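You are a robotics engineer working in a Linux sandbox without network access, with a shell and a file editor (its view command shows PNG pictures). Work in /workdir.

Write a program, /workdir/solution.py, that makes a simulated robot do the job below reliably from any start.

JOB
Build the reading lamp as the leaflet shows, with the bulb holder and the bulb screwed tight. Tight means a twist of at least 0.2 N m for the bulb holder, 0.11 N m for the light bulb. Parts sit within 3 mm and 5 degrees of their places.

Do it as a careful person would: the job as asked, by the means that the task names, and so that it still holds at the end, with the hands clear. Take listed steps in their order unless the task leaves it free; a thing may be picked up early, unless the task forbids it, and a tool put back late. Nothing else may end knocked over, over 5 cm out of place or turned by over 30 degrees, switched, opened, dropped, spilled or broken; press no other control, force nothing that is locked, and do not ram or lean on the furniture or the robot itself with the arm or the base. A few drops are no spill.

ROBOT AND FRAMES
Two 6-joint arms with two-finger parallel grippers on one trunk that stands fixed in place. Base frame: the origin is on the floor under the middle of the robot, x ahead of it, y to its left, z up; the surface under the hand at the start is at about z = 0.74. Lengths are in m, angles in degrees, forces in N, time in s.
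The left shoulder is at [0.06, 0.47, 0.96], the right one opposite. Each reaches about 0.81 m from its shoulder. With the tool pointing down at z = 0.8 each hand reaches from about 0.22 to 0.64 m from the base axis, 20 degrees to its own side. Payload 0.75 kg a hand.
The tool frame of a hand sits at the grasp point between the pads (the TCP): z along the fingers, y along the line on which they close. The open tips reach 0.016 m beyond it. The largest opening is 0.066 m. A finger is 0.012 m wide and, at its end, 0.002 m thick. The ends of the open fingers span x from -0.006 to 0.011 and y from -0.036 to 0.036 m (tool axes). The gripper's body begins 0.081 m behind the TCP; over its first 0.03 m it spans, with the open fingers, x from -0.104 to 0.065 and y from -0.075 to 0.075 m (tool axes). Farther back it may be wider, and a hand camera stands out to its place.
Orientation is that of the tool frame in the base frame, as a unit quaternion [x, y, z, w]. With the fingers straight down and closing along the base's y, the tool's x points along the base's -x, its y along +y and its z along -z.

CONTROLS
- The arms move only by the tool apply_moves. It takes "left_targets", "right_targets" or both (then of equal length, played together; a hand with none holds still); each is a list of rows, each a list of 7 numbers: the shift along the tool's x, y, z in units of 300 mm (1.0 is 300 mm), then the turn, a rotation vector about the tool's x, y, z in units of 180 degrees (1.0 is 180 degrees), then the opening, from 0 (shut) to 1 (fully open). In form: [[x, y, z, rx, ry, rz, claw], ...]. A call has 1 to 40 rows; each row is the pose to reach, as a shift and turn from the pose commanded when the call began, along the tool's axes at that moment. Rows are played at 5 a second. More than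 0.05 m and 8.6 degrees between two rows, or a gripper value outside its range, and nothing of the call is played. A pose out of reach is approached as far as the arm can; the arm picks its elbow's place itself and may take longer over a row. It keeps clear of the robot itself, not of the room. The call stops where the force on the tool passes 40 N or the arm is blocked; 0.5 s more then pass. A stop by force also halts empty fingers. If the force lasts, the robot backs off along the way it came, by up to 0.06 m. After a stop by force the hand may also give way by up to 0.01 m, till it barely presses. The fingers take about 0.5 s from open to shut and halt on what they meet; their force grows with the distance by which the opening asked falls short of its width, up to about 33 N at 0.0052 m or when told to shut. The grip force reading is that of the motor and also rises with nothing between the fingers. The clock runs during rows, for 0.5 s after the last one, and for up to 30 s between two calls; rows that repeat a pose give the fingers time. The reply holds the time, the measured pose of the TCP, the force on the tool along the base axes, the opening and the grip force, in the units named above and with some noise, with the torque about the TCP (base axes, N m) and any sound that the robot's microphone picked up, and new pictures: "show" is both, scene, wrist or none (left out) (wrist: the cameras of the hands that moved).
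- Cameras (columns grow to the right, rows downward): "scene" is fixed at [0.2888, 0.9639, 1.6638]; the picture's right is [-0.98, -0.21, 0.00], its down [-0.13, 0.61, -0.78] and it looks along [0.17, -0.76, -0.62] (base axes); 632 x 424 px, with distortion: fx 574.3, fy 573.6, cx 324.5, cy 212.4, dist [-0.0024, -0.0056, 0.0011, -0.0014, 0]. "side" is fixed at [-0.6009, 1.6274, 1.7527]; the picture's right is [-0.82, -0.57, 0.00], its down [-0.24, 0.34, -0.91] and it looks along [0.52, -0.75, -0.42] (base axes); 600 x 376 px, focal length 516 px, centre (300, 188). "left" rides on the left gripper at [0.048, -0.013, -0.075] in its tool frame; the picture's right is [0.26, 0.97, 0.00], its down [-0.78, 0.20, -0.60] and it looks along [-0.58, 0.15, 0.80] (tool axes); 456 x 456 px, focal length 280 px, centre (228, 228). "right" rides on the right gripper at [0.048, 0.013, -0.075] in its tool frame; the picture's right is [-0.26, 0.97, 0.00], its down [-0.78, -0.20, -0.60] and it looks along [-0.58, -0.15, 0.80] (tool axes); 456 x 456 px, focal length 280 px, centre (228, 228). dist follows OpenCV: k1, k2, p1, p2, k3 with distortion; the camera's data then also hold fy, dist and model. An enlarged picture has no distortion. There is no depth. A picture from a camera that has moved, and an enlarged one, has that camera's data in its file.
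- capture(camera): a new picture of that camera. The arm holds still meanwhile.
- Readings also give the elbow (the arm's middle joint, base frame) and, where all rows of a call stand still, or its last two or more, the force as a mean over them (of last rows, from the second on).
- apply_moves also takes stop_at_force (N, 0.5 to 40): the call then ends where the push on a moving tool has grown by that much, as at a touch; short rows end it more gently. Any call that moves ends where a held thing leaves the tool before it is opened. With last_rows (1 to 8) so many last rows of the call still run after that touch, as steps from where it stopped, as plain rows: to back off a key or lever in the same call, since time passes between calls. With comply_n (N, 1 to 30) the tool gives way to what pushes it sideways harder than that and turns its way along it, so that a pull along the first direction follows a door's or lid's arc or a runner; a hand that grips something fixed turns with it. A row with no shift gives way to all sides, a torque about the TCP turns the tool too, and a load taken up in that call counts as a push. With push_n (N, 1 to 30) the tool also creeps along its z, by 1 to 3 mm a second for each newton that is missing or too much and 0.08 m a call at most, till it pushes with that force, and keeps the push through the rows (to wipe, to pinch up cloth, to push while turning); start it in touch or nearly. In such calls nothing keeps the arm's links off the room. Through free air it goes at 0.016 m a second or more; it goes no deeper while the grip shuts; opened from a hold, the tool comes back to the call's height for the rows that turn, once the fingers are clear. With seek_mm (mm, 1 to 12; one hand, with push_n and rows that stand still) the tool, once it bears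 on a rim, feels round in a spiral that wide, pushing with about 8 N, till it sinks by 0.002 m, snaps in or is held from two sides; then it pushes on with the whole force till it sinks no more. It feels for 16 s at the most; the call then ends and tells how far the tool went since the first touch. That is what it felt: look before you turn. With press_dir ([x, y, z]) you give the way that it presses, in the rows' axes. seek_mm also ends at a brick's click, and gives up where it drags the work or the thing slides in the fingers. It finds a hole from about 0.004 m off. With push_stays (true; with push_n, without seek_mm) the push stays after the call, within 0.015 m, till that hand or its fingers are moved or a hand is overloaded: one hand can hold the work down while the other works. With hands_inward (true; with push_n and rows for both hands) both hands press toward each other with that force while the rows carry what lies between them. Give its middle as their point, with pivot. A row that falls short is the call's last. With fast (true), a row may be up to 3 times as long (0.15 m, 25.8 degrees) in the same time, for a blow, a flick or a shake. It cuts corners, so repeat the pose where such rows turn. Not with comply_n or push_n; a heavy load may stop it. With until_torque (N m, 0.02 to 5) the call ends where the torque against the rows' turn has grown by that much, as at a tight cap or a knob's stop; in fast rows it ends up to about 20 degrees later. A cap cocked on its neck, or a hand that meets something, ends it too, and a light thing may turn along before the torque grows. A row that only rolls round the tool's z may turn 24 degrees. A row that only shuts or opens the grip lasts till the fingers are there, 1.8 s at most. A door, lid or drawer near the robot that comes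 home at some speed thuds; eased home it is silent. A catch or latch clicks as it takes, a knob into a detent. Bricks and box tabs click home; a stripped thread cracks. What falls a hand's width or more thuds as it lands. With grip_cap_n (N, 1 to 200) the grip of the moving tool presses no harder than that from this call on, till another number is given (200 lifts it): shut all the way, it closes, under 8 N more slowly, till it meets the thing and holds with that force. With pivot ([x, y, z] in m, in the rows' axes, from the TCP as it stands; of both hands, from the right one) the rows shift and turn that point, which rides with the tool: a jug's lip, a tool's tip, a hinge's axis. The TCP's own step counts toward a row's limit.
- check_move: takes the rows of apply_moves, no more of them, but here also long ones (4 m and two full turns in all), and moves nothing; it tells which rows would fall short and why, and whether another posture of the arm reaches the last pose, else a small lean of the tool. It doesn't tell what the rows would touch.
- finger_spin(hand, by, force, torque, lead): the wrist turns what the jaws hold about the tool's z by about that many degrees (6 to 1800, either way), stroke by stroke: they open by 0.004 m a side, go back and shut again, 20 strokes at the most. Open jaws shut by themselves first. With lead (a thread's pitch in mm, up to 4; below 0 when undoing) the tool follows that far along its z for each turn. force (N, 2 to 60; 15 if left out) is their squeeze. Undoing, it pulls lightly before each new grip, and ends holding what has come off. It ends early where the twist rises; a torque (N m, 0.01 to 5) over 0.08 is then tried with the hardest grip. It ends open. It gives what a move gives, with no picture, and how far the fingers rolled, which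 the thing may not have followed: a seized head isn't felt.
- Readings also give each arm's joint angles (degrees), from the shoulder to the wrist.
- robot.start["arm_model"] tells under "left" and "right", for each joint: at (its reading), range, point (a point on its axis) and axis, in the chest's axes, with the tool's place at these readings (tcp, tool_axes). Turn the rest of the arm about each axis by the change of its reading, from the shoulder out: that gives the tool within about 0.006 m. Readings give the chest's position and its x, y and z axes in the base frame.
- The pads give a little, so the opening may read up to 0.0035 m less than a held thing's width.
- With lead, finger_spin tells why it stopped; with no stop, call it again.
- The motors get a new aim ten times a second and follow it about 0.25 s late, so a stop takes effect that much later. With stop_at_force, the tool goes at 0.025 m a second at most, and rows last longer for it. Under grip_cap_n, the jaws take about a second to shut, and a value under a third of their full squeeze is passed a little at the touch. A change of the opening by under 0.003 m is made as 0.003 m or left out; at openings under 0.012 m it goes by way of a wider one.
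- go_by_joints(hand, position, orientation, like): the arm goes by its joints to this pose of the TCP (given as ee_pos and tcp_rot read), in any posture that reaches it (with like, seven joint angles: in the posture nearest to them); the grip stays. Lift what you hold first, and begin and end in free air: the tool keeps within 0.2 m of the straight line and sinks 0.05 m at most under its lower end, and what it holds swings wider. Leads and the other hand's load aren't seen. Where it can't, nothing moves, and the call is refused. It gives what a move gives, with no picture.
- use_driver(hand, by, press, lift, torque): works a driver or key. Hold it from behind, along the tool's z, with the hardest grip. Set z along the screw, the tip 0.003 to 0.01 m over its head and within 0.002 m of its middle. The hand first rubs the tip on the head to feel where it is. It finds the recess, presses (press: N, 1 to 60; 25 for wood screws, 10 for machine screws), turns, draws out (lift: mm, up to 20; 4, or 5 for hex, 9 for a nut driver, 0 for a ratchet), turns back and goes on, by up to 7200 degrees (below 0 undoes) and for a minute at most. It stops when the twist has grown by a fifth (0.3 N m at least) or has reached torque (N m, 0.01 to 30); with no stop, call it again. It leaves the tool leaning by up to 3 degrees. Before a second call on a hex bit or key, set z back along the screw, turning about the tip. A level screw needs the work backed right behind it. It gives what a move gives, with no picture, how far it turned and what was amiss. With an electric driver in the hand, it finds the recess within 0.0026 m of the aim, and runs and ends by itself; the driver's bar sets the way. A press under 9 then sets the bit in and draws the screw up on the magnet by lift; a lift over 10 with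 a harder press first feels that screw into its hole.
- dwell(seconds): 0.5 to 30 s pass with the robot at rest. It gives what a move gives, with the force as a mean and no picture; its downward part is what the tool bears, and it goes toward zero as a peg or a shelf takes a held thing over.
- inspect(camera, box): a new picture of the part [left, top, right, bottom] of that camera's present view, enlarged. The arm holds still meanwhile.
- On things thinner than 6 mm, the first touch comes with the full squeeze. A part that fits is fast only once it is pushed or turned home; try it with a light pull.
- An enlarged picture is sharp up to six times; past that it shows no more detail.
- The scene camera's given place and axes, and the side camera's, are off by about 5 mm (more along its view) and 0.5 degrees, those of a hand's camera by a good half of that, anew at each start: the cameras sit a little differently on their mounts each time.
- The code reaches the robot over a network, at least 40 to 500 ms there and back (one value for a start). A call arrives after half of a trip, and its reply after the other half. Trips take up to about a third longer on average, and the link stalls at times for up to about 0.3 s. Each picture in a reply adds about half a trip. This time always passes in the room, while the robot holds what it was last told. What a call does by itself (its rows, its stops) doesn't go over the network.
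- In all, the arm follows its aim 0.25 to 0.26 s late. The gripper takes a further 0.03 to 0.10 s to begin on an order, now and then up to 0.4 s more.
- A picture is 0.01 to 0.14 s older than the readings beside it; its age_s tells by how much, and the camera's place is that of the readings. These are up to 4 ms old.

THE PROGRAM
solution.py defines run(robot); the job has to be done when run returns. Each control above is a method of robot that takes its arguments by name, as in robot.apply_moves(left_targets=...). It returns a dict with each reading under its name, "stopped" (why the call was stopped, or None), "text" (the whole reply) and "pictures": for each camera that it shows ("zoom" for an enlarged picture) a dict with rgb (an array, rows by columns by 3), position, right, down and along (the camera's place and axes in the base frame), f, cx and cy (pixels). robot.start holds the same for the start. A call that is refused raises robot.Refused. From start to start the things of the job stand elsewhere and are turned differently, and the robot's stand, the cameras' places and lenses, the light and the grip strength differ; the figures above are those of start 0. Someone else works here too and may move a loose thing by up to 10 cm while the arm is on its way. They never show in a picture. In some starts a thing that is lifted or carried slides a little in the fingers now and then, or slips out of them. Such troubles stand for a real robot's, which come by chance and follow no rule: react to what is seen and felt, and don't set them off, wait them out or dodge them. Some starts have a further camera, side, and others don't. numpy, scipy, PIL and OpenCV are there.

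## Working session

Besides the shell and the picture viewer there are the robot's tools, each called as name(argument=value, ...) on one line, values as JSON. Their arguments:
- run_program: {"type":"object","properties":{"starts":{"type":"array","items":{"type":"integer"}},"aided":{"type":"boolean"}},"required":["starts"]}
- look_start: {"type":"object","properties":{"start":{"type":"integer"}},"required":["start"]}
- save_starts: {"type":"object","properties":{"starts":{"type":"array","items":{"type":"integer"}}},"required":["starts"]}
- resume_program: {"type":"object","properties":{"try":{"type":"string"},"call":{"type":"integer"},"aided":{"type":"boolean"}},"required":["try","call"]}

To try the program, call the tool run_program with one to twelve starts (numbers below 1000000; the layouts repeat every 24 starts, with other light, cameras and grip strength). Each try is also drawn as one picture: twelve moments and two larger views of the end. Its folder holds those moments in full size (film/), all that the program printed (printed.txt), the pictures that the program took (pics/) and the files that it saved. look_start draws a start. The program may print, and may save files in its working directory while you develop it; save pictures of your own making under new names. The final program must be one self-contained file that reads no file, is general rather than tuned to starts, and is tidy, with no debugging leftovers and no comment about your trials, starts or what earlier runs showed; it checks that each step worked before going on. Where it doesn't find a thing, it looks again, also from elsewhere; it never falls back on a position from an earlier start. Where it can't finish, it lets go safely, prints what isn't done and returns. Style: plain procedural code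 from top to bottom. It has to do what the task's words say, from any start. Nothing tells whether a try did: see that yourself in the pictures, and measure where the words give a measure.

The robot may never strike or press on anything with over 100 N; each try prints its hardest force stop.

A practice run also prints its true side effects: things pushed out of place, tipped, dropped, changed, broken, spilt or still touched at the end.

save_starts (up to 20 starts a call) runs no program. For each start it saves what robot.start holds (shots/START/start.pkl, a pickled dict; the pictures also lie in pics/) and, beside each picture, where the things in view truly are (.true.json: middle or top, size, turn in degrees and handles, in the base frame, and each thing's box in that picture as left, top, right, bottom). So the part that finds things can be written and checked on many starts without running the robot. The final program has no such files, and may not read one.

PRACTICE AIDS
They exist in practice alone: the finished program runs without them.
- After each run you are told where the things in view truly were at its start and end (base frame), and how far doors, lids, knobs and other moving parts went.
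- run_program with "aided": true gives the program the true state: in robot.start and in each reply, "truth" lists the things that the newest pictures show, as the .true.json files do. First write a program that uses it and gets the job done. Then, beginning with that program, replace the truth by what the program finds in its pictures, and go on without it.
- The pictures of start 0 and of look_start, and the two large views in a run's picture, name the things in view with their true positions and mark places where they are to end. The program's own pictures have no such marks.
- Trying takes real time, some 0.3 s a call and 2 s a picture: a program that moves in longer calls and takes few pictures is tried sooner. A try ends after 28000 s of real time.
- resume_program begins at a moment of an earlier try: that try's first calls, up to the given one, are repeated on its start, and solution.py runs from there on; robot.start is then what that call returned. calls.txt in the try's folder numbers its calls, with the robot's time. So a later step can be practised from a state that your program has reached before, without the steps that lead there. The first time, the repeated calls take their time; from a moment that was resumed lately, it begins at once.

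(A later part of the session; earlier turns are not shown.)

```bash
cd /workdir && cat src/35_search.py src/40_calib.py src/45_travel.py
```

```text
# ---------------------------------------------------------------- taking pictures and searching them

def look(hand):
    reply = call("capture", camera=hand)
    return make_view(hand, reply["pictures"][hand], state["reading"])


def look_closely(hand, points):
    """An enlarged picture that takes in the points."""
    size, f = state[hand]["lens"]
    eye, axes = true_camera(hand, joints(hand))
    pixels = project({"eye": eye, "axes": axes, "f": f, "centre": np.full(2, size / 2)}, np.asarray(points))
    low, high = np.clip(pixels.min(0), 0, size), np.clip(pixels.max(0), 0, size)
    half = np.clip((high - low).max() / 2 + 4, size / 10, size / 2)
    middle = np.clip((low + high) / 2, half, size - half)
    reply = call("inspect", camera=hand, box=[int(round(x)) for x in np.r_[middle - half, middle + half]])
    return make_view(hand, reply["pictures"]["zoom"], state["reading"])


def around(part, margin):
    """Points on a cylinder that encloses the part with a margin."""
    r, angle = radius(part["kind"]) + margin, np.linspace(0, 2 * np.pi, 12, endpoint=False)
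    local = [[r * math.cos(a), r * math.sin(a), z] for a in angle for z in (-margin / 2, height(part["kind"]) + margin / 2)]
    return part["p"] + np.array(local) @ part["R"].T


def edge_field(view, shrink):
    """Strength and doubled direction of the edges, and the colours, in the picture shrunk by a factor."""
    cache = view.setdefault("fields", {})
    if shrink not in cache:
        image = cv2.GaussianBlur(view["image"], (0, 0), 0.5 * shrink)
        level = cv2.GaussianBlur(image, (0, 0), 2 * shrink) + 25
        gx, gy = (cv2.Sobel(image, cv2.CV_32F, *way) * (shrink / 8) / level for way in ((1, 0), (0, 1)))
        power = (gx * gx + gy * gy).sum(2) + 0.05 ** 2
        field = np.dstack([(gx * gx - gy * gy).sum(2) / power, 2 * (gx * gy).sum(2) / power])
        cache[shrink] = cv2.GaussianBlur(field, (0, 0), 0.6 * shrink)
    return cache[shrink]


def hues(image):
    r, g, b = np.moveaxis(np.log(image + 3), -1, 0)
    return np.stack([r - g, g - b, g], -1)


def measure_tint(views):
    """The colour of the table in these pictures: the median of their brighter pixels."""
    pixels = hues(np.concatenate([view["image"][::8, ::8].reshape(-1, 3) for view in views]))
    return np.median(pixels[pixels[:, 2] > np.percentile(pixels[:, 2], 60)], 0)


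def colour_field(view, kind):
    """How well each pixel's colour suits the part's material (0 to 1)."""
    cache = view.setdefault("fields", {})
    material = MATERIAL[kind]
    if material not in cache:
        values = hues(view["image"]) - state[view["hand"]]["tint"]
        boxes = np.array(COLOUR[material], np.float32)
        beyond = [np.maximum(np.maximum(box[:, 0] - values, values - box[:, 1]), 0) for box in boxes]
        cache[material] = np.max([1 / (1 + ((gap / np.float32([0.04, 0.07, 0.12])) ** 2).sum(2)) for gap in beyond], 0)
    return cache[material]


def match(view, part, shifts, others=()):
    """How well the part, moved by each of the shifts, matches the picture's edges and colours, and how much of it shows."""
    kind = part["kind"]
    depth = (middle_of(part) - view["eye"]) @ view["axes"][:, 2]
    if depth < 0.04 or not in_frame(view, project(view, middle_of(part)), -30):
        return np.zeros(len(shifts)), 0.0
    spacing = max(radius(kind) / 7, 2 * MM)
    others = [other for other in others if np.linalg.norm((other["p"] - part["p"])[:2]) < 0.15]
    points, pixels, normals, visible = outline([part], view, others, spacing)
    shown = visible.sum() / len(outline([part], view, (), spacing)[0] if others else points)
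    if shown < 0.4:
        return np.zeros(len(shifts)), 0.0
    rim = ConvexHull(pixels).vertices
    low, high = points[rim].min(0), points[rim].max(0)
    middle = (low + high) / 2 if kind != "rod" else points[rim] * UP + part["p"] * (1 - UP)
    inside = np.vstack([(middle + (points[rim] - middle) * share)[visible[rim]] for share in (0.45, 0.8)])
    outside = (middle + (points[rim] - middle) * 1.3)[visible[rim]]
    if len(outside) < 3:
        return np.zeros(len(shifts)), 0.0
    field = edge_field(view, max(1, round(min(radius(kind), 30 * MM) * view["f"] / depth / 13)))
    doubled = np.c_[normals[:, 0] ** 2 - normals[:, 1] ** 2, 2 * normals[:, 0] * normals[:, 1]][visible]
    pixels = project(view, points[visible] + shifts[:, None])
    score = np.maximum(((sample(field, pixels) * doubled).sum(2) * in_frame(view, pixels)).mean(1), 0)
    score *= 0.15 + 0.85 * sample(colour_field(view, kind), project(view, inside + shifts[:, None])).mean(1)
    if MATERIAL[kind] in ("brass", "cherry", "green"):
        score *= 1 - 0.8 * sample(colour_field(view, kind), project(view, outside + shifts[:, None])).mean(1)
    return score, shown


def best_match(views, body, half, others=()):
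    """The best place for a body of parts within a square of this half width, and its mean score in the views."""
    pitch = min(max(radius(body[0]["kind"]) / 12, 1.8 * MM), 3 * MM)
    line = np.linspace(-half, half, 2 * math.ceil(half / pitch) + 1)
    shifts = np.stack(np.meshgrid(line, line, [0.0]), -1).reshape(-1, 3)
    matches = [match(view, part, shifts, without([*body, *others], part)) for view in views for part in body]
    scores = sum(score * shown for score, shown in matches) / max(sum(shown for _, shown in matches), 0.3 + 0.4 * len(matches))
    return float(scores.max()), [thing(part["kind"], part["p"] + shifts[scores.argmax()], part["R"]) for part in body]


def tiles_around(centre, within):
    """Middles and half width of squares that cover the work area within a distance of the centre."""
    tile = 0.05
    count = math.ceil(within / tile - 0.5)
    steps = [np.array([dx, dy, 0]) * tile for dx in range(-count, count + 1) for dy in range(-count, count + 1)]
    places = [centre + step for step in steps if np.linalg.norm(step) < within + tile * 0.71]
    return [p for p in places if (WORK_AREA[0] < p[:2]).all() and (p[:2] < WORK_AREA[1]).all()], min(tile / 2, within)


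def search(views, kind, centre, within, others=(), count=1, fallen=False):
    """The best places for a part within a distance of the centre, upright or also fallen over: a list of (score, part)."""
    places, half = tiles_around(centre, within)
    poses = [pose for p in places for pose in (resting_poses(kind, p)[::2] if fallen else [thing(kind, p)])]
    best = []
    for score, (part,) in sorted((best_match(views, [pose], half, others) for pose in poses), key=lambda entry: -entry[0]):
        if len(best) < count and score > 0 and not any(overlap(part, other) for other in [*others, *(entry[1] for entry in best)]):
            best.append((score, part))
    return best


def search_foot(view, centre, within):
    """The best place and turn for the foot with the lowest of the parts on it."""
    places, half = tiles_around(centre, within)
    matches = (best_match([view], [thing(kind, p + UP * seat, turned(UP * yaw)) for kind, seat in state["built"][:5]], half)
               for p in places for yaw in np.radians(np.arange(0, 90, 7.5)))
    return max(matches, key=lambda entry: entry[0])[1][0]


def overlap(part, other):
    return np.linalg.norm((middle_of(part) - middle_of(other))[:2]) < 0.75 * (radius(part["kind"]) + radius(other["kind"]))


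def resting(kind):
    """The height of a part's underside as it is laid out."""
    return TABLE if kind in ("rod", "slab") else TRAY + 4 * MM if kind == "bulb" else TRAY


def resting_poses(kind, p):
    """The ways in which a part may have come to rest over p: upright, or fallen over toward any side."""
    poses = [thing(kind, np.r_[p[:2], resting(kind)])]
    for tilt in FALLEN.get(kind, ()):
        for azimuth in range(0, 360, 20):
            part = thing(kind, np.zeros(3), Rotation.from_euler("ZY", [azimuth, tilt], degrees=True).as_matrix())
            lowest = (section(kind) @ part["R"][2, [0, 2]]).min()
            poses.append(thing(kind, np.r_[p[:2] - middle_of(part)[:2], TRAY - 2 * MM - lowest], part["R"]))
    return poses


def upright(part):
    return part["R"][2, 2] > 0.9


def identify(views, kinds, centre, within, known=()):
    """Find the parts of these kinds, the clearest first, and no two in one place."""
    candidates = [entry for kind in sorted(set(kinds)) for entry in search(views, kind, np.r_[centre[:2], resting(kind)], within, known, 4)]
    parts = []
    for score, part in sorted(candidates, key=lambda entry: -entry[0]):
        wanted = [other["kind"] for other in parts].count(part["kind"]) < kinds.count(part["kind"])
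        if score > 0.3 and wanted and not any(overlap(part, other) for other in parts):
            parts.append(part)
    return parts


# ---------------------------------------------------------------- calibration

def measure_mount(hand, views):
    """The camera's mounting error as told by the open fingers' edges, and its information matrix."""
    arm = state[hand]
    grey = np.median([view["image"].mean(2, keepdims=True) for view in views], 0)
    view = {"f": views[0]["f"], "centre": views[0]["centre"], "image": 60 * np.log(grey + 8)}
    points, ahead = [], []
    for side in (1, -1):
        corners = finger_corners(side, views[0]["opening"])
        for a, b, first, last in FINGER_EDGES:
            for line, lead in ((points, 0), (ahead, 0.01)):
                line.extend(corners[a] + (corners[b] - corners[a]) * (np.linspace(first, last, 16)[:, None] + lead))

    def pixels_at(mount, line):
        placed = {**view, "eye": arm["camera_at"] + mount[:3], "axes": turned(mount[3:]) @ arm["camera_axes"]}
        return project(placed, np.array(line))

    mount, spread = np.zeros(6), np.array([3 * MM, 3 * MM, 4 * MM, 0.005, 0.005, 0.005])
    for reach in (24, 16, 10, 6, 3, 2, 2):
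        pixels = pixels_at(mount, points)
        normals = (pixels_at(mount, ahead) - pixels)[:, ::-1] * [1, -1]
        normals /= np.linalg.norm(normals, axis=1)[:, None]
        miss, clear = find_edges(view, pixels, normals, reach)
        J = np.stack([((pixels_at(mount + 1e-6 * e, points) - pixels) * normals).sum(1) / 1e-6 for e in np.eye(6)], 1)
        w = (clear > 0.02) / (1 + (2 * miss / reach) ** 2) / max(reach / 2, 2) ** 2
        information = (J.T * w) @ J + np.diag(spread ** -2)
        mount += np.linalg.solve(information, (J.T * w) @ miss - mount / spread ** 2)
    return mount, information


def adjust():
    """Find the joint offsets, the cameras' mounts and the parts' places that best explain all sightings."""
    sightings, noise = state["sightings"], 0.0015
    views = {id(view): view for view, _, _ in sightings}
    parts = list({id(part): part for _, part, _ in sightings}.values())
    index = {id(part): i for i, part in enumerate(parts)}
    middles = np.array([middle_of(part) for part in parts])

    def misses(x):
        errors = dict(zip(HANDS, x[:2 * ERRORS].reshape(2, -1)))
        cameras = {key: true_camera(view["hand"], view["q"], errors[view["hand"]]) for key, view in views.items()}
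        places = middles + x[2 * ERRORS:].reshape(-1, 3)
        local = np.array([(places[index[id(part)]] - cameras[id(view)][0]) @ cameras[id(view)][1] for view, part, _ in sightings])
        return (local[:, :2] / local[:, 2:] - [ray for _, _, ray in sightings]) / noise

    x = np.r_[state["left"]["errors"], state["right"]["errors"], np.zeros(middles.size)]
    expected = np.concatenate([np.r_[np.zeros(6), state[hand]["mount"][0], np.zeros(3)] for hand in HANDS] + [np.zeros(middles.size)])
    offsets, gripper = np.diag(np.radians([2, 0.7, 0.7, 3, 2, 3]) ** -2), np.eye(3) / (1.2 * MM) ** 2
    prior = block_diag(*[block_diag(offsets, state[hand]["mount"][1], gripper) for hand in HANDS],
                       *[np.diag(np.array([0.1, 0.1, 0.5 * MM]) ** -2)] * len(parts))
    for soft in (30, 10, 4, 2, 1.5, 1.5):
        now = misses(x)
        J = np.stack([(misses(x + 1e-6 * e) - now).ravel() / 1e-6 for e in np.eye(len(x))], 1)
        w = np.repeat(1 / (1 + (now ** 2).sum(1) / soft ** 2), 2)
        x = x - np.linalg.solve((J.T * w) @ J + prior, (J.T * w) @ now.ravel() + prior @ (x - expected))
    for hand, errors in zip(HANDS, x[:2 * ERRORS].reshape(2, -1)):
        state[hand]["errors"] = errors
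    for part, shift in zip(parts, x[2 * ERRORS:].reshape(-1, 3)):
        part["p"][:2] += shift[:2]
    for view in views.values():
        placed_view(view)
    return np.linalg.norm(misses(x), axis=1) * noise


def sight(view, parts, others, reaches):
    """The direction in which the view shows the middle of the first of these parts, which are about there, or None."""
    points, _, _, visible = outline(parts, view, others)
    if len(points) < 20 or visible.mean() < 0.75:
        return None
    fitted, share = fit_outline(parts, [view], [0.01, 0.01, 0.01, 1e-5, 1e-5, 0.03], reaches, others)
    local = (middle_of(fitted[0]) - view["eye"]) @ view["axes"]
    return local[:2] / local[2] if share > 0.3 else None


def calibrate(hand, views, parts):
    """Calibrate an arm from views of the parts, and correct the parts' places."""
    arm, earlier = state[hand], [entry for entry in state["sightings"] if entry[0]["hand"] != hand]
    arm["mount"] = measure_mount(hand, views)
    arm["errors"][6:12] = arm["mount"][0]
    rough = [(view, part, sight(view, [found], [], (4 * MM, 2 * MM))) for view in map(placed_view, views) for part in parts
             for score, found in search([view], part["kind"], part["p"], 0.06) if score > 0.25]
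    state["sightings"] = earlier + [entry for entry in rough if entry[2] is not None]
    adjust()
    for reaches in ((4 * MM, 2 * MM, MM), (2 * MM, MM)):
        fine = [(view, part, sight(view, [part], without(parts, part), reaches)) for view in map(placed_view, views) for part in parts]
        state["sightings"] = earlier + [entry for entry in fine if entry[2] is not None]
        misses = adjust()[len(earlier):]
    if len(misses) < 12 or np.median(misses) > 0.004:
        raise Trouble(f"the {hand} arm's pictures do not agree with each other")
    note(hand, np.percentile(misses * 280, [50, 90]), np.degrees(arm["errors"][:6]).round(2), arm["errors"][6:], len(parts))


# ---------------------------------------------------------------- keeping clear

def lamp():
    """The parts of the lamp as it stands now."""
    foot = state["foot"]
    return [thing(kind, foot["p"] + foot["R"][:, 2] * seat, foot["R"]) for kind, seat in state["built"]] if foot else []


def steps_left():
    return STEPS[len(state["built"]) - 2:]


def unconfirmed():
    """The next part, in a list, if it is neither in a hand nor known to lie loose, and so may be on the lamp."""
    kinds = [kind for kind, _ in steps_left()]
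    at_large = Counter(kinds) - Counter(part["kind"] for part in state["loose"] + [state[hand]["held"] for hand in HANDS] if part)
    return [thing(kind, on_axis(seat * MM)) for kind, seat in steps_left()[:1] if state["foot"] and kind in at_large]


def obstacles():
    return state["loose"] + lamp() + unconfirmed()


def on_axis(level):
    return state["foot"]["p"] + state["foot"]["R"][:, 2] * level


def level_of(part):
    """The height of a part's underside along the lamp."""
    return (part["p"] - state["foot"]["p"]) @ state["foot"]["R"][:, 2]


def clearance(p, R, width, parts, held=None):
    """The least distance between the gripper at this pose, with what it holds, and the parts or the table."""
    fingers = [a + (b - a) * share for side in (1, -1) for corners in [finger_corners(side, width)]
               for a, b in zip(corners[:4], corners[4:]) for share in np.linspace(0, 1.35, 12)]
    body = [(x, y, -0.081) for x in np.linspace(-0.104, 0.065, 18) for y in np.linspace(-0.075, 0.075, 16)]
    camera = [(x, y, -0.07) for x in (0.03, 0.05, 0.07) for y in (-0.03, -0.01, 0.01, 0.03)]
    points = p + np.vstack([fingers, body, camera, around(held, 0) if held else np.zeros((0, 3))]) @ R.T
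    least = points[:, 2].min() - TABLE
    for part in parts:
        local = (points - part["p"]) @ part["R"]
        aside = np.hypot(local[:, 0], local[:, 1]) - radius(part["kind"]) * (1.42 if part["kind"] == "slab" else 1)
        above = np.maximum(local[:, 2] - height(part["kind"]), -local[:, 2])
        least = min(least, (np.hypot(np.maximum(aside, 0), np.maximum(above, 0)) + np.minimum(np.maximum(aside, above), 0)).min())
    return least


def way_is_clear(hand, stops):
    """Whether the hand passes everything no closer than it begins or ends, when it goes through these postures."""
    parts = obstacles()
    room = [clearance(*true_tool(hand, a + (b - a) * share), opening(hand), parts, state[hand]["held"])
            for a, b in zip(stops, stops[1:]) for share in np.linspace(0, 1, 25)]
    return min(room) > min(0.03, 0.7 * room[0], 0.7 * room[-1])


def high_above(hand, q):
    """A posture well above everything, on the same bearing as q."""
    p, R = true_tool(hand, q)
    shoulder = state[hand]["point"][1] * (1 - UP)
    for reach in (1, 0.9, 0.8, 0.7, 0.6):
        high = posture(hand, shoulder + (p * (1 - UP) - shoulder) * reach + UP * max(p[2], 1.12), R)
        if high is not None:
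            return high
    return q


def travel(hand, end):
    """Go to a posture in free air, by way of higher ones where something is in the way."""
    start = joints(hand)
    over = [high_above(hand, start), high_above(hand, end)]
    for stops in ([end], [over[0], end], [over[1], end], [*over, end]):
        if way_is_clear(hand, [start, *stops]):
            for q in stops:
                swing_to(hand, q)
            return
    raise Trouble(f"the {hand} hand has no clear way")


def jump(hand, p, R):
    end = posture(hand, p, R)
    if end is None:
        raise Trouble(f"the {hand} hand cannot reach {np.round(p, 3)}")
    travel(hand, end)


def rise(hand, level):
    """Lift the tool to this height, drawing it toward the shoulder where it would be out of reach."""
    at, R = tool(hand)
    for pull in np.arange(0, 0.2, 0.02):
        high = at * (1 - UP) + UP * level - heading(bearing(hand, at)) * pull
        if level > at[2] and posture(hand, high, R) is not None:
            return glide(hand, high, step=0.02)


def side_of(hand):
    return 1 if hand == "left" else -1


def park(hand):
    p = np.array([0.3, 0.38 * side_of(hand), 1.08])
    jump(hand, p, attitude(bearing(hand, p), 10))
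```

```bash
cd /workdir && cat src/50_survey.py src/60_handling.py
```

```text
# ---------------------------------------------------------------- finding things

# Where a hand looks from: swing and tilt of the tool, its roll (degrees) and the camera's distance.
VANTAGES = [(0, 0, 0, 0.36), (0, 0, 75, 0.28), (50, 30, 100, 0.27), (0, 35, 160, 0.27), (0, 25, 0, 0.3),
            (-50, 30, -100, 0.27), (0, 0, -75, 0.28), (0, 0, 0, 0.26)]
LAMP_VANTAGES = [(0, 35, 120, 0.33), (0, 25, 0, 0.33), (-25, 35, -100, 0.33), (25, 45, 60, 0.36)]


def aim(hand, target, vantage):
    """Point the hand's camera at the target from a vantage; False where the arm cannot."""
    arm, (swing, tilt, roll, distance) = state[hand], vantage
    R = attitude(bearing(hand, target) + swing, tilt, roll)
    p = target - R @ (distance * arm["camera_axes"] @ unit([0, -0.32, 1]) + arm["camera_at"])
    if posture(hand, p, R) is None or p[2] < 0.91 or clearance(p, R, FULL_OPEN, obstacles()) < 0.03:
        return False
    jump(hand, p, R)
    return True


def loose_parts(hand):
    return [part for part in state["loose"] if part["kind"] in KINDS[hand]]


def middle_of_side(hand):
    """Where the hand's parts lie, or the middle of its half of the work area if none is known."""
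    places = [part["p"] for part in loose_parts(hand)] or [[0.53, 0.3 * side_of(hand), TABLE]]
    return np.r_[np.mean(places, 0)[:2], TABLE + 0.03]


def survey(hand):
    """Find the parts on the hand's side, calibrate the arm on them, and tell them apart by all the views together."""
    views, elsewhere = [], [part for part in state["loose"] if part["kind"] not in KINDS[hand]]
    state["loose"], state[hand]["errors"] = list(elsewhere), np.zeros(ERRORS)
    for vantage in VANTAGES:
        if aim(hand, middle_of_side(hand), vantage):
            views.append(look(hand))
            state[hand]["tint"] = measure_tint(views)
            missing = list((Counter(KINDS[hand]) - Counter(part["kind"] for part in state["loose"])).elements())
            state["loose"] += identify(views[-1:], missing, middle_of_side(hand), 0.3, state["loose"])
    calibrate(hand, views, loose_parts(hand))
    state["loose"] = elsewhere + identify(views, KINDS[hand], middle_of_side(hand), 0.2, elsewhere)
    calibrate(hand, views, loose_parts(hand))


def follow_loose(view, centre):
    """Check the hand's loose parts against a view, and find those that were moved; gives all that are accounted for."""
    seen, missing = [], []
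    for part in loose_parts(view["hand"]):
        score, _ = best_match([view], [part], 4 * MM, without(state["loose"], part))
        if score > 0:
            (seen if score > 0.3 else missing).append(part)
    known = [part for part in state["loose"] if not any(part is other for other in missing)]
    for found in identify([view], [part["kind"] for part in missing], centre, 0.27, known + lamp()[:1]):
        part = min((part for part in missing if part["kind"] == found["kind"]), key=lambda part: np.linalg.norm(part["p"] - found["p"]))
        note("found", part["kind"], part["p"], found["p"])
        part.update(found)
        seen, missing = seen + [part], without(missing, part)
    return seen


def fit_loose(part, views, half, others):
    """Fit a loose part within a square of this half width; gives how well the views bear it out (0 to 1), and the part."""
    lean, first = (1e-5, []) if upright(part) else (0.2, [8, 6, 4])
    _, found = best_match(views, [part], half, others)
    found, share = fit_outline(found, views, [4 * MM] * 3 + [lean] * 3, np.array(first + [4, 2.5, 1.5, 1, 0.6]) * MM, others)
    return (share + best_match(views, found, 0, others)[0]) / 2, found[0]


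def study(hand, kind, p, others):
    """Look closely at a place from two sides; gives the part in the pose that it has there, or None."""
    views = []
    for vantage in VANTAGES[::-1]:
        if len(views) < 2 and aim(hand, p, vantage):
            views.append(look_closely(hand, around(thing(kind, p - UP * height(kind) / 2), 0.045)))
    fits = [fit_loose(pose, views, 0.025, others) for pose in resting_poses(kind, p) if views]
    note("studied", kind, [(round(a, 2), b["R"][:, 2].round(2)) for a, b in sorted(fits, key=lambda fit: -fit[0])[:4]], fits and fits[0][0])
    quality, found = max(fits, key=lambda fit: fit[0], default=(0, None))
    return found if quality > 0.42 else None


def find(hand, part, after_mishap):
    """Look over the loose parts, from one place after another, till this part has been found, however it may lie."""
    for vantage in VANTAGES:
        for centre in (np.r_[part["p"][:2], TABLE + 0.03], middle_of_side(hand)):
            if not aim(hand, centre, vantage):
                continue
            view = look(hand)
            if any(each is part for each in follow_loose(view, centre)) and not after_mishap:
                return
            others = without(state["loose"], part) + lamp()
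            for score, guess in search([view], part["kind"], centre, 0.2, others, 3, fallen=True):
                note("lost", score, guess["p"], guess["R"][:, 2])
                found = study(hand, part["kind"], middle_of(guess), others) if score > 0.3 else None
                if found:
                    part.update(found)
                    return
    raise Trouble(f"the {part['kind']} cannot be found")


def refit_lamp(views, others=(), reaches=(5, 3, 2, 1, 0.6)):
    """Correct the lamp's place by the views, if they show it; gives the share of its outline that they show."""
    before, top = state["foot"], state["built"][-1][1]
    state["foot"] = thing("rod", on_axis(top) - UP * top, turned(UP * turn_of(before["R"])[2]))
    parts, share = fit_outline(lamp()[::-1], views, [8 * MM, 8 * MM, 3 * MM, 0.006, 0.006, 0.05], np.array(reaches) * MM, others)
    state["foot"] = parts[-1] if share > 0.3 else before
    return share


def spot_lamp(view, others=()):
    """Correct the lamp's place by one view, starting from where it was seen and from the best match close by."""
    fits = []
    for foot in (state["foot"], best_match([view], lamp(), 0.016, others)[1][0]):
        before, state["foot"] = state["foot"], foot
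        fits.append((refit_lamp([view], others, (8, 5, 3, 2, 1, 0.6)), state["foot"]))
        state["foot"] = before
    share, foot = max(fits, key=lambda fit: fit[0])
    note("lamp", [fit[0] for fit in fits], foot["p"] - before["p"])
    if share < 0.42:
        raise Trouble("the lamp is no longer where it was seen")
    state["foot"] = foot


def find_lamp(hand, centre, within):
    """Find the lamp, as far as it is built, and measure it from two sides; gives the views."""
    views = []
    for vantage in LAMP_VANTAGES + LAMP_VANTAGES[:2]:
        if not aim(hand, np.r_[centre[:2], TABLE + 0.07 + state["built"][-1][1] / 3], vantage):
            continue
        view, before = look(hand), state["foot"]
        if not views:
            state["foot"] = search_foot(view, np.r_[centre[:2], TABLE], within)
        if refit_lamp([view], unconfirmed(), (12, 8, 5, 3, 2)) > 0.45 and refit_lamp([*views, view], unconfirmed()) > 0.45:
            views, centre = [*views, view], state["foot"]["p"]
            note("lamp found", centre)
            if len(views) == 2:
                break
        else:
            state["foot"], within = before, 0.15
            note("lamp not found")
    if not views:
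        raise Trouble("the foot cannot be found")
    return views


def seen_on_lamp(views, kind, seat):
    """The part as the views show it on the lamp, at its seat or higher up; None if they do not."""
    if refit_lamp(views, [thing(kind, on_axis(seat))]) < 0.4:
        return None
    part = thing(kind, on_axis(seat), state["foot"]["R"])
    lifts = np.arange(0, max(height("rod") - seat, 0.024), 1.5 * MM)[:, None] * part["R"][:, 2]
    part["p"] += lifts[sum(match(view, part, lifts, lamp())[0] for view in views).argmax()]
    aside, lean = (2 * MM, 0.04) if kind in ("sleeve", "shade") else (0.4 * MM, 0.01)
    (part,), share = fit_outline([part], views, [aside, aside, 2 * MM, lean, lean, 1e-5], np.array([4, 2.5, 1.5, 1, 0.6]) * MM, lamp())
    note("on lamp", kind, share, part["p"] - on_axis(seat), np.degrees(part["R"][:2, 2] - state["foot"]["R"][:2, 2]))
    return part if share > 0.42 else None


def in_place(part, seat):
    """Whether the part is down in its seat, which centres it, and not caught on a rim."""
    if part is None:
        return False
    off = (part["p"] - on_axis(seat)) @ state["foot"]["R"]
    return np.abs(off).max() < 5 * MM and part["R"][:, 2] @ state["foot"]["R"][:, 2] > math.cos(math.radians(4))


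# ---------------------------------------------------------------- picking up

# The grip on each part: its height on the part, the tool's x and z there (mm), and the tool's tilts, best first.
GRIP = {"collar": (8, 3.5, 12, (35, 28, 40, 20)), "ball": (18, 3, 9, (30, 38, 22)), "ring": (8, 3.5, 12, (25, 32, 15, 38)),
        "drum": (13, 3, 10, (30, 38, 22)), "cone": (8.5, 3.5, 12, (25, 32, 15, 38)), "dish": (9, 3.5, 12, (25, 32, 15, 38)),
        "holder": (22, 0.7, 12, (0,)), "bulb": (41, 0.7, 9, (0,)), "sleeve": (62, 3, 12, (0,)), "shade": (46, 3, 11, (22, 28, 15, 34))}


# Bare places on the table beside the foot's way, where a hand sets a part upright, and the push with which a hand bears down (N).
RIGHTING_PLACE = {"left": np.array([0.49, 0.02, TABLE]), "right": np.array([0.5, -0.14, TABLE])}
PUSH = 12


def grip_width(kind):
    return 0.02 if kind == "shade" else 2 * radius(kind)


def grip_point(part):
    return part["p"] + part["R"][:, 2] * GRIP[part["kind"]][0] * MM


def grip_place(part, R):
    _, x, z, _ = GRIP[part["kind"]]
    return grip_point(part) - R @ [x * MM, 0, z * MM]


def grip_attitudes(hand, part):
    """The tool's attitudes in which the part may be taken, the best first."""
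    axis = part["R"][:, 2]
    if not upright(part):
        azimuth = math.degrees(math.atan2(axis[1], axis[0]))
        return [turned(axis * math.radians(side)) @ attitude(azimuth + swing, tilt)
                for swing in (0, 10, -10) for side in (0, 15, -15) for tilt in (-25, -12, 0, 15, 30)]
    return [attitude(bearing(hand, part["p"]) + swing, tilt) for tilt in GRIP[part["kind"]][3]
            for swing in (0, 20, -20, 40, -40, 60, -60) + ((90, -90, 120, -120) if tilt == 0 else ())]


def plan_grip(hand, part):
    """The tool's attitude and opening with which the part can best be reached past its neighbours, with the wrist bent; or None twice."""
    others, best = without(state["loose"], part) + lamp(), (-3 * MM, None, None)
    for spare in (0.022, 0.012) if upright(part) else (0.01,):
        width = min(grip_width(part["kind"]) + spare, FULL_OPEN)
        for R in grip_attitudes(hand, part):
            way = [grip_place(part, R) - R[:, 2] * back for back in (0, 0.03, 0.06, 0.09)]
            room = min(clearance(p, R, width, others) for p in way)
            if room > best[0] and all(q is not None and q[4] > 0.06 for q in (posture(hand, p, R) for p in way[::3])):
                best = room, R, width
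                if room > 6 * MM:
                    return R, width
    return best[1:]


def refit_loose(part, views):
    """Correct a loose part's place by close views."""
    quality, found = fit_loose(part, views, 12 * MM, without(state["loose"], part))
    note("refit", part["kind"], quality, found["p"], found["p"] - part["p"], found["R"][:, 2])
    if quality < 0.38:
        raise Trouble(f"the {part['kind']} is no longer where it was seen")
    part.update(found)


def held_part(hand):
    """The part in the hand, where it is now."""
    p, R = tool(hand)
    held = state[hand]["held"]
    return thing(held["kind"], p + R @ held["p"], R @ held["R"])


def hold(hand, part):
    p, R = tool(hand)
    state[hand]["held"] = thing(part["kind"], R.T @ (part["p"] - p), R.T @ part["R"])


def holding(hand):
    return abs(opening(hand) + 1.5 * MM - grip_width(state[hand]["held"]["kind"])) < 4.5 * MM


def check_hold(hand):
    if not holding(hand):
        raise Trouble(f"the {state[hand]['held']['kind']} is not in the fingers")


def lean_of(hand):
    """The tool's tilt at which the held part is upright (degrees)."""
    x, _, z = state[hand]["held"]["R"][:, 2]
    return math.degrees(math.atan2(-x, -z))


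def askew(hand):
    tilts = GRIP[state[hand]["held"]["kind"]][3]
    return not min(tilts) - 16 < lean_of(hand) < min(max(tilts) + 16, 45)


def refit_held(hand, view):
    """Measure how the part lies in the fingers; where it is not clearly as before, see whether it has slid or swung."""
    check_hold(hand)
    before, R = held_part(hand), tool(hand)[1]
    spread, reaches = [3 * MM] * 3 + [0.06] * 3, np.array([5, 3, 2, 1.2, 0.8, 0.5, 0.4]) * MM
    slid = [(x, z, swing) for x in (0, -5, 5) for z in (0, -5, 5) for swing in (0, -0.3, 0.3)]
    swung = [(0, 0, swing * way) for swing in np.arange(0.5, 1.8, 0.2) for way in (-1, 1)]
    (found,), share = fit_outline([before], [view], spread, reaches[3:])
    for count, (x, z, swing) in enumerate(slid + swung):
        if share > (0.8 if count == 0 else 0.6 if count < len(slid) else 0.36):
            break
        guess = moved(before, grip_point(before), R @ [x * MM, 0, z * MM], R[:, 1] * swing)
        (fitted,), fit = fit_outline([guess], [view], spread, reaches)
        if fit > share + 0.05:
            found, share = fitted, fit
    note("held", found["kind"], share, found["p"] - before["p"], "tilt", np.degrees(found["R"][:2, 2]), opening(hand))
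    if share < 0.3:
        raise Trouble(f"the {found['kind']} is not seen in the fingers")
    hold(hand, found)


def lift_and_look(hand):
    check_hold(hand)
    glide(hand, tool(hand)[0] + UP * 0.03)
    refit_held(hand, look_closely(hand, around(held_part(hand), 0.008)))


def pick(hand, part):
    """Take a loose part up, measuring its place on the way down and again in the fingers."""
    R, width = plan_grip(hand, part)
    if R is None:
        raise Trouble(f"the {part['kind']} cannot be reached")
    stands_out = around(part, 0)[:, 2].max() - grip_point(part)[2]
    jump(hand, grip_place(part, R) - R[:, 2] * 0.09 + UP * 0.03, R)
    views = [look_closely(hand, around(part, 0.02))]
    refit_loose(part, views)
    glide(hand, grip_place(part, R) - R[:, 2] * max(0.035, stands_out + 0.02), R)
    views.append(look_closely(hand, around(part, 0.012)))
    refit_loose(part, views)
    set_opening(hand, width)
    settle(hand, grip_place(part, R) - R[:, 2] * (stands_out + 0.01), R, 1.2 * MM, 3 * MM)
    settle(hand, grip_place(part, R), R, 0.7 * MM, MM)
    set_opening(hand, 0)
    hold(hand, part)
    state[hand]["taken_at"] = part, R
    state["loose"] = without(state["loose"], part)
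    lift_and_look(hand)


def let_go(hand):
    """Open the fingers and draw them back."""
    state[hand]["held"] = None
    set_opening(hand, FULL_OPEN)
    p, R = tool(hand)
    glide(hand, p - R[:, 2] * 0.03)


def put_down(hand):
    """Set the held part back as it lay."""
    (part, R), held = state[hand]["taken_at"], state[hand]["held"]
    R = turned(np.cross(R @ held["R"][:, 2], part["R"][:, 2])) @ R
    p = part["p"] - R @ held["p"]
    jump(hand, p + UP * 0.11, R)
    settle(hand, p + UP * 0.025, R, MM, 3 * MM)
    glide(hand, p, R, step=0.005)
    state["loose"].append(part)
    let_go(hand)
    rise(hand, 0.93)


def make_way(hand, part):
    """Where a part is hemmed in, take its nearest neighbour to a free place in front of the shoulder."""
    def gap(p, other):
        return np.linalg.norm((middle_of(other) - p)[:2]) - radius(other["kind"])

    neighbours = [other for other in without(loose_parts(hand), part) if upright(other) and gap(middle_of(part), other) < 0.1]
    if neighbours and plan_grip(hand, part)[0] is None:
        neighbour = min(neighbours, key=lambda other: gap(middle_of(part), other))
        places = [np.array([0.3, y * side_of(hand), TABLE]) for y in (0.28, 0.34, 0.4)]
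        place = max(places, key=lambda p: min(gap(p, other) for other in obstacles()))
        pick(hand, neighbour)
        state[hand]["taken_at"] = thing(neighbour["kind"], place), attitude(bearing(hand, place), lean_of(hand))
        put_down(hand)
        raise Trouble(f"the {neighbour['kind']} stood in the way of the {part['kind']}")


def rolling_poses(hand, first_tilt):
    """The tool's poses while the held part rolls upright on the table, and the tool comes to its usual tilt."""
    held, place = state[hand]["held"], RIGHTING_PLACE[hand]
    azimuth, (level, _, _, tilts) = bearing(hand, place), GRIP[held["kind"]]
    leans = np.radians(np.linspace(lean_of(hand) - first_tilt, 0, 30))
    r, z = section(held["kind"]).T
    heights = np.array([((level * MM - z) * math.cos(lean) + r * abs(math.sin(lean))).max() for lean in leans])
    travels = np.cumsum(heights * np.gradient(leans))
    attitudes = [attitude(azimuth, tilt) for tilt in np.linspace(first_tilt, tilts[0], len(leans))]
    return [(place + heading(azimuth) * ahead + UP * high - R @ grip_point(held), R) for ahead, high, R in zip(travels, heights, attitudes)]


def set_upright(hand):
    """Press the lower edge of a part that lies askew in the fingers on the table, and turn it till it stands."""
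    for first_tilt in np.arange(min(lean_of(hand), 70), -20, -4):
        poses = rolling_poses(hand, first_tilt)
        last = posture(hand, *poses[-1])
        if last is not None and min(clearance(p, R, opening(hand), obstacles()) for p, R in poses) > 8 * MM:
            break
    else:
        raise Trouble(f"there is no room to set the {state[hand]['held']['kind']} upright")
    (p, R), path = poses[0], [last]
    for pose in poses[::-1] + [(p + UP * lift, R) for lift in np.arange(0.004, 0.07, 0.004)]:
        path.insert(0, np.where([0, 1, 1, 0, 1, 0], true_joints(hand, *pose, path[0]), last))
    note("upright", lean_of(hand), first_tilt, np.degrees([path[0], last]).round())
    rise(hand, 0.93)
    travel(hand, path[0])
    set_opening(hand, 0, 20)
    play(hand, [holding_at(hand, q) for q in path[:-31]] + [holding_at(hand, q, PUSH) for q in path[-31:-30] * 4 + path[-31:]])
    set_opening(hand, 0)
    hold(hand, thing(state[hand]["held"]["kind"], grip_point(held_part(hand)) - UP * GRIP[state[hand]["held"]["kind"]][0] * MM))
    lift_and_look(hand)
```

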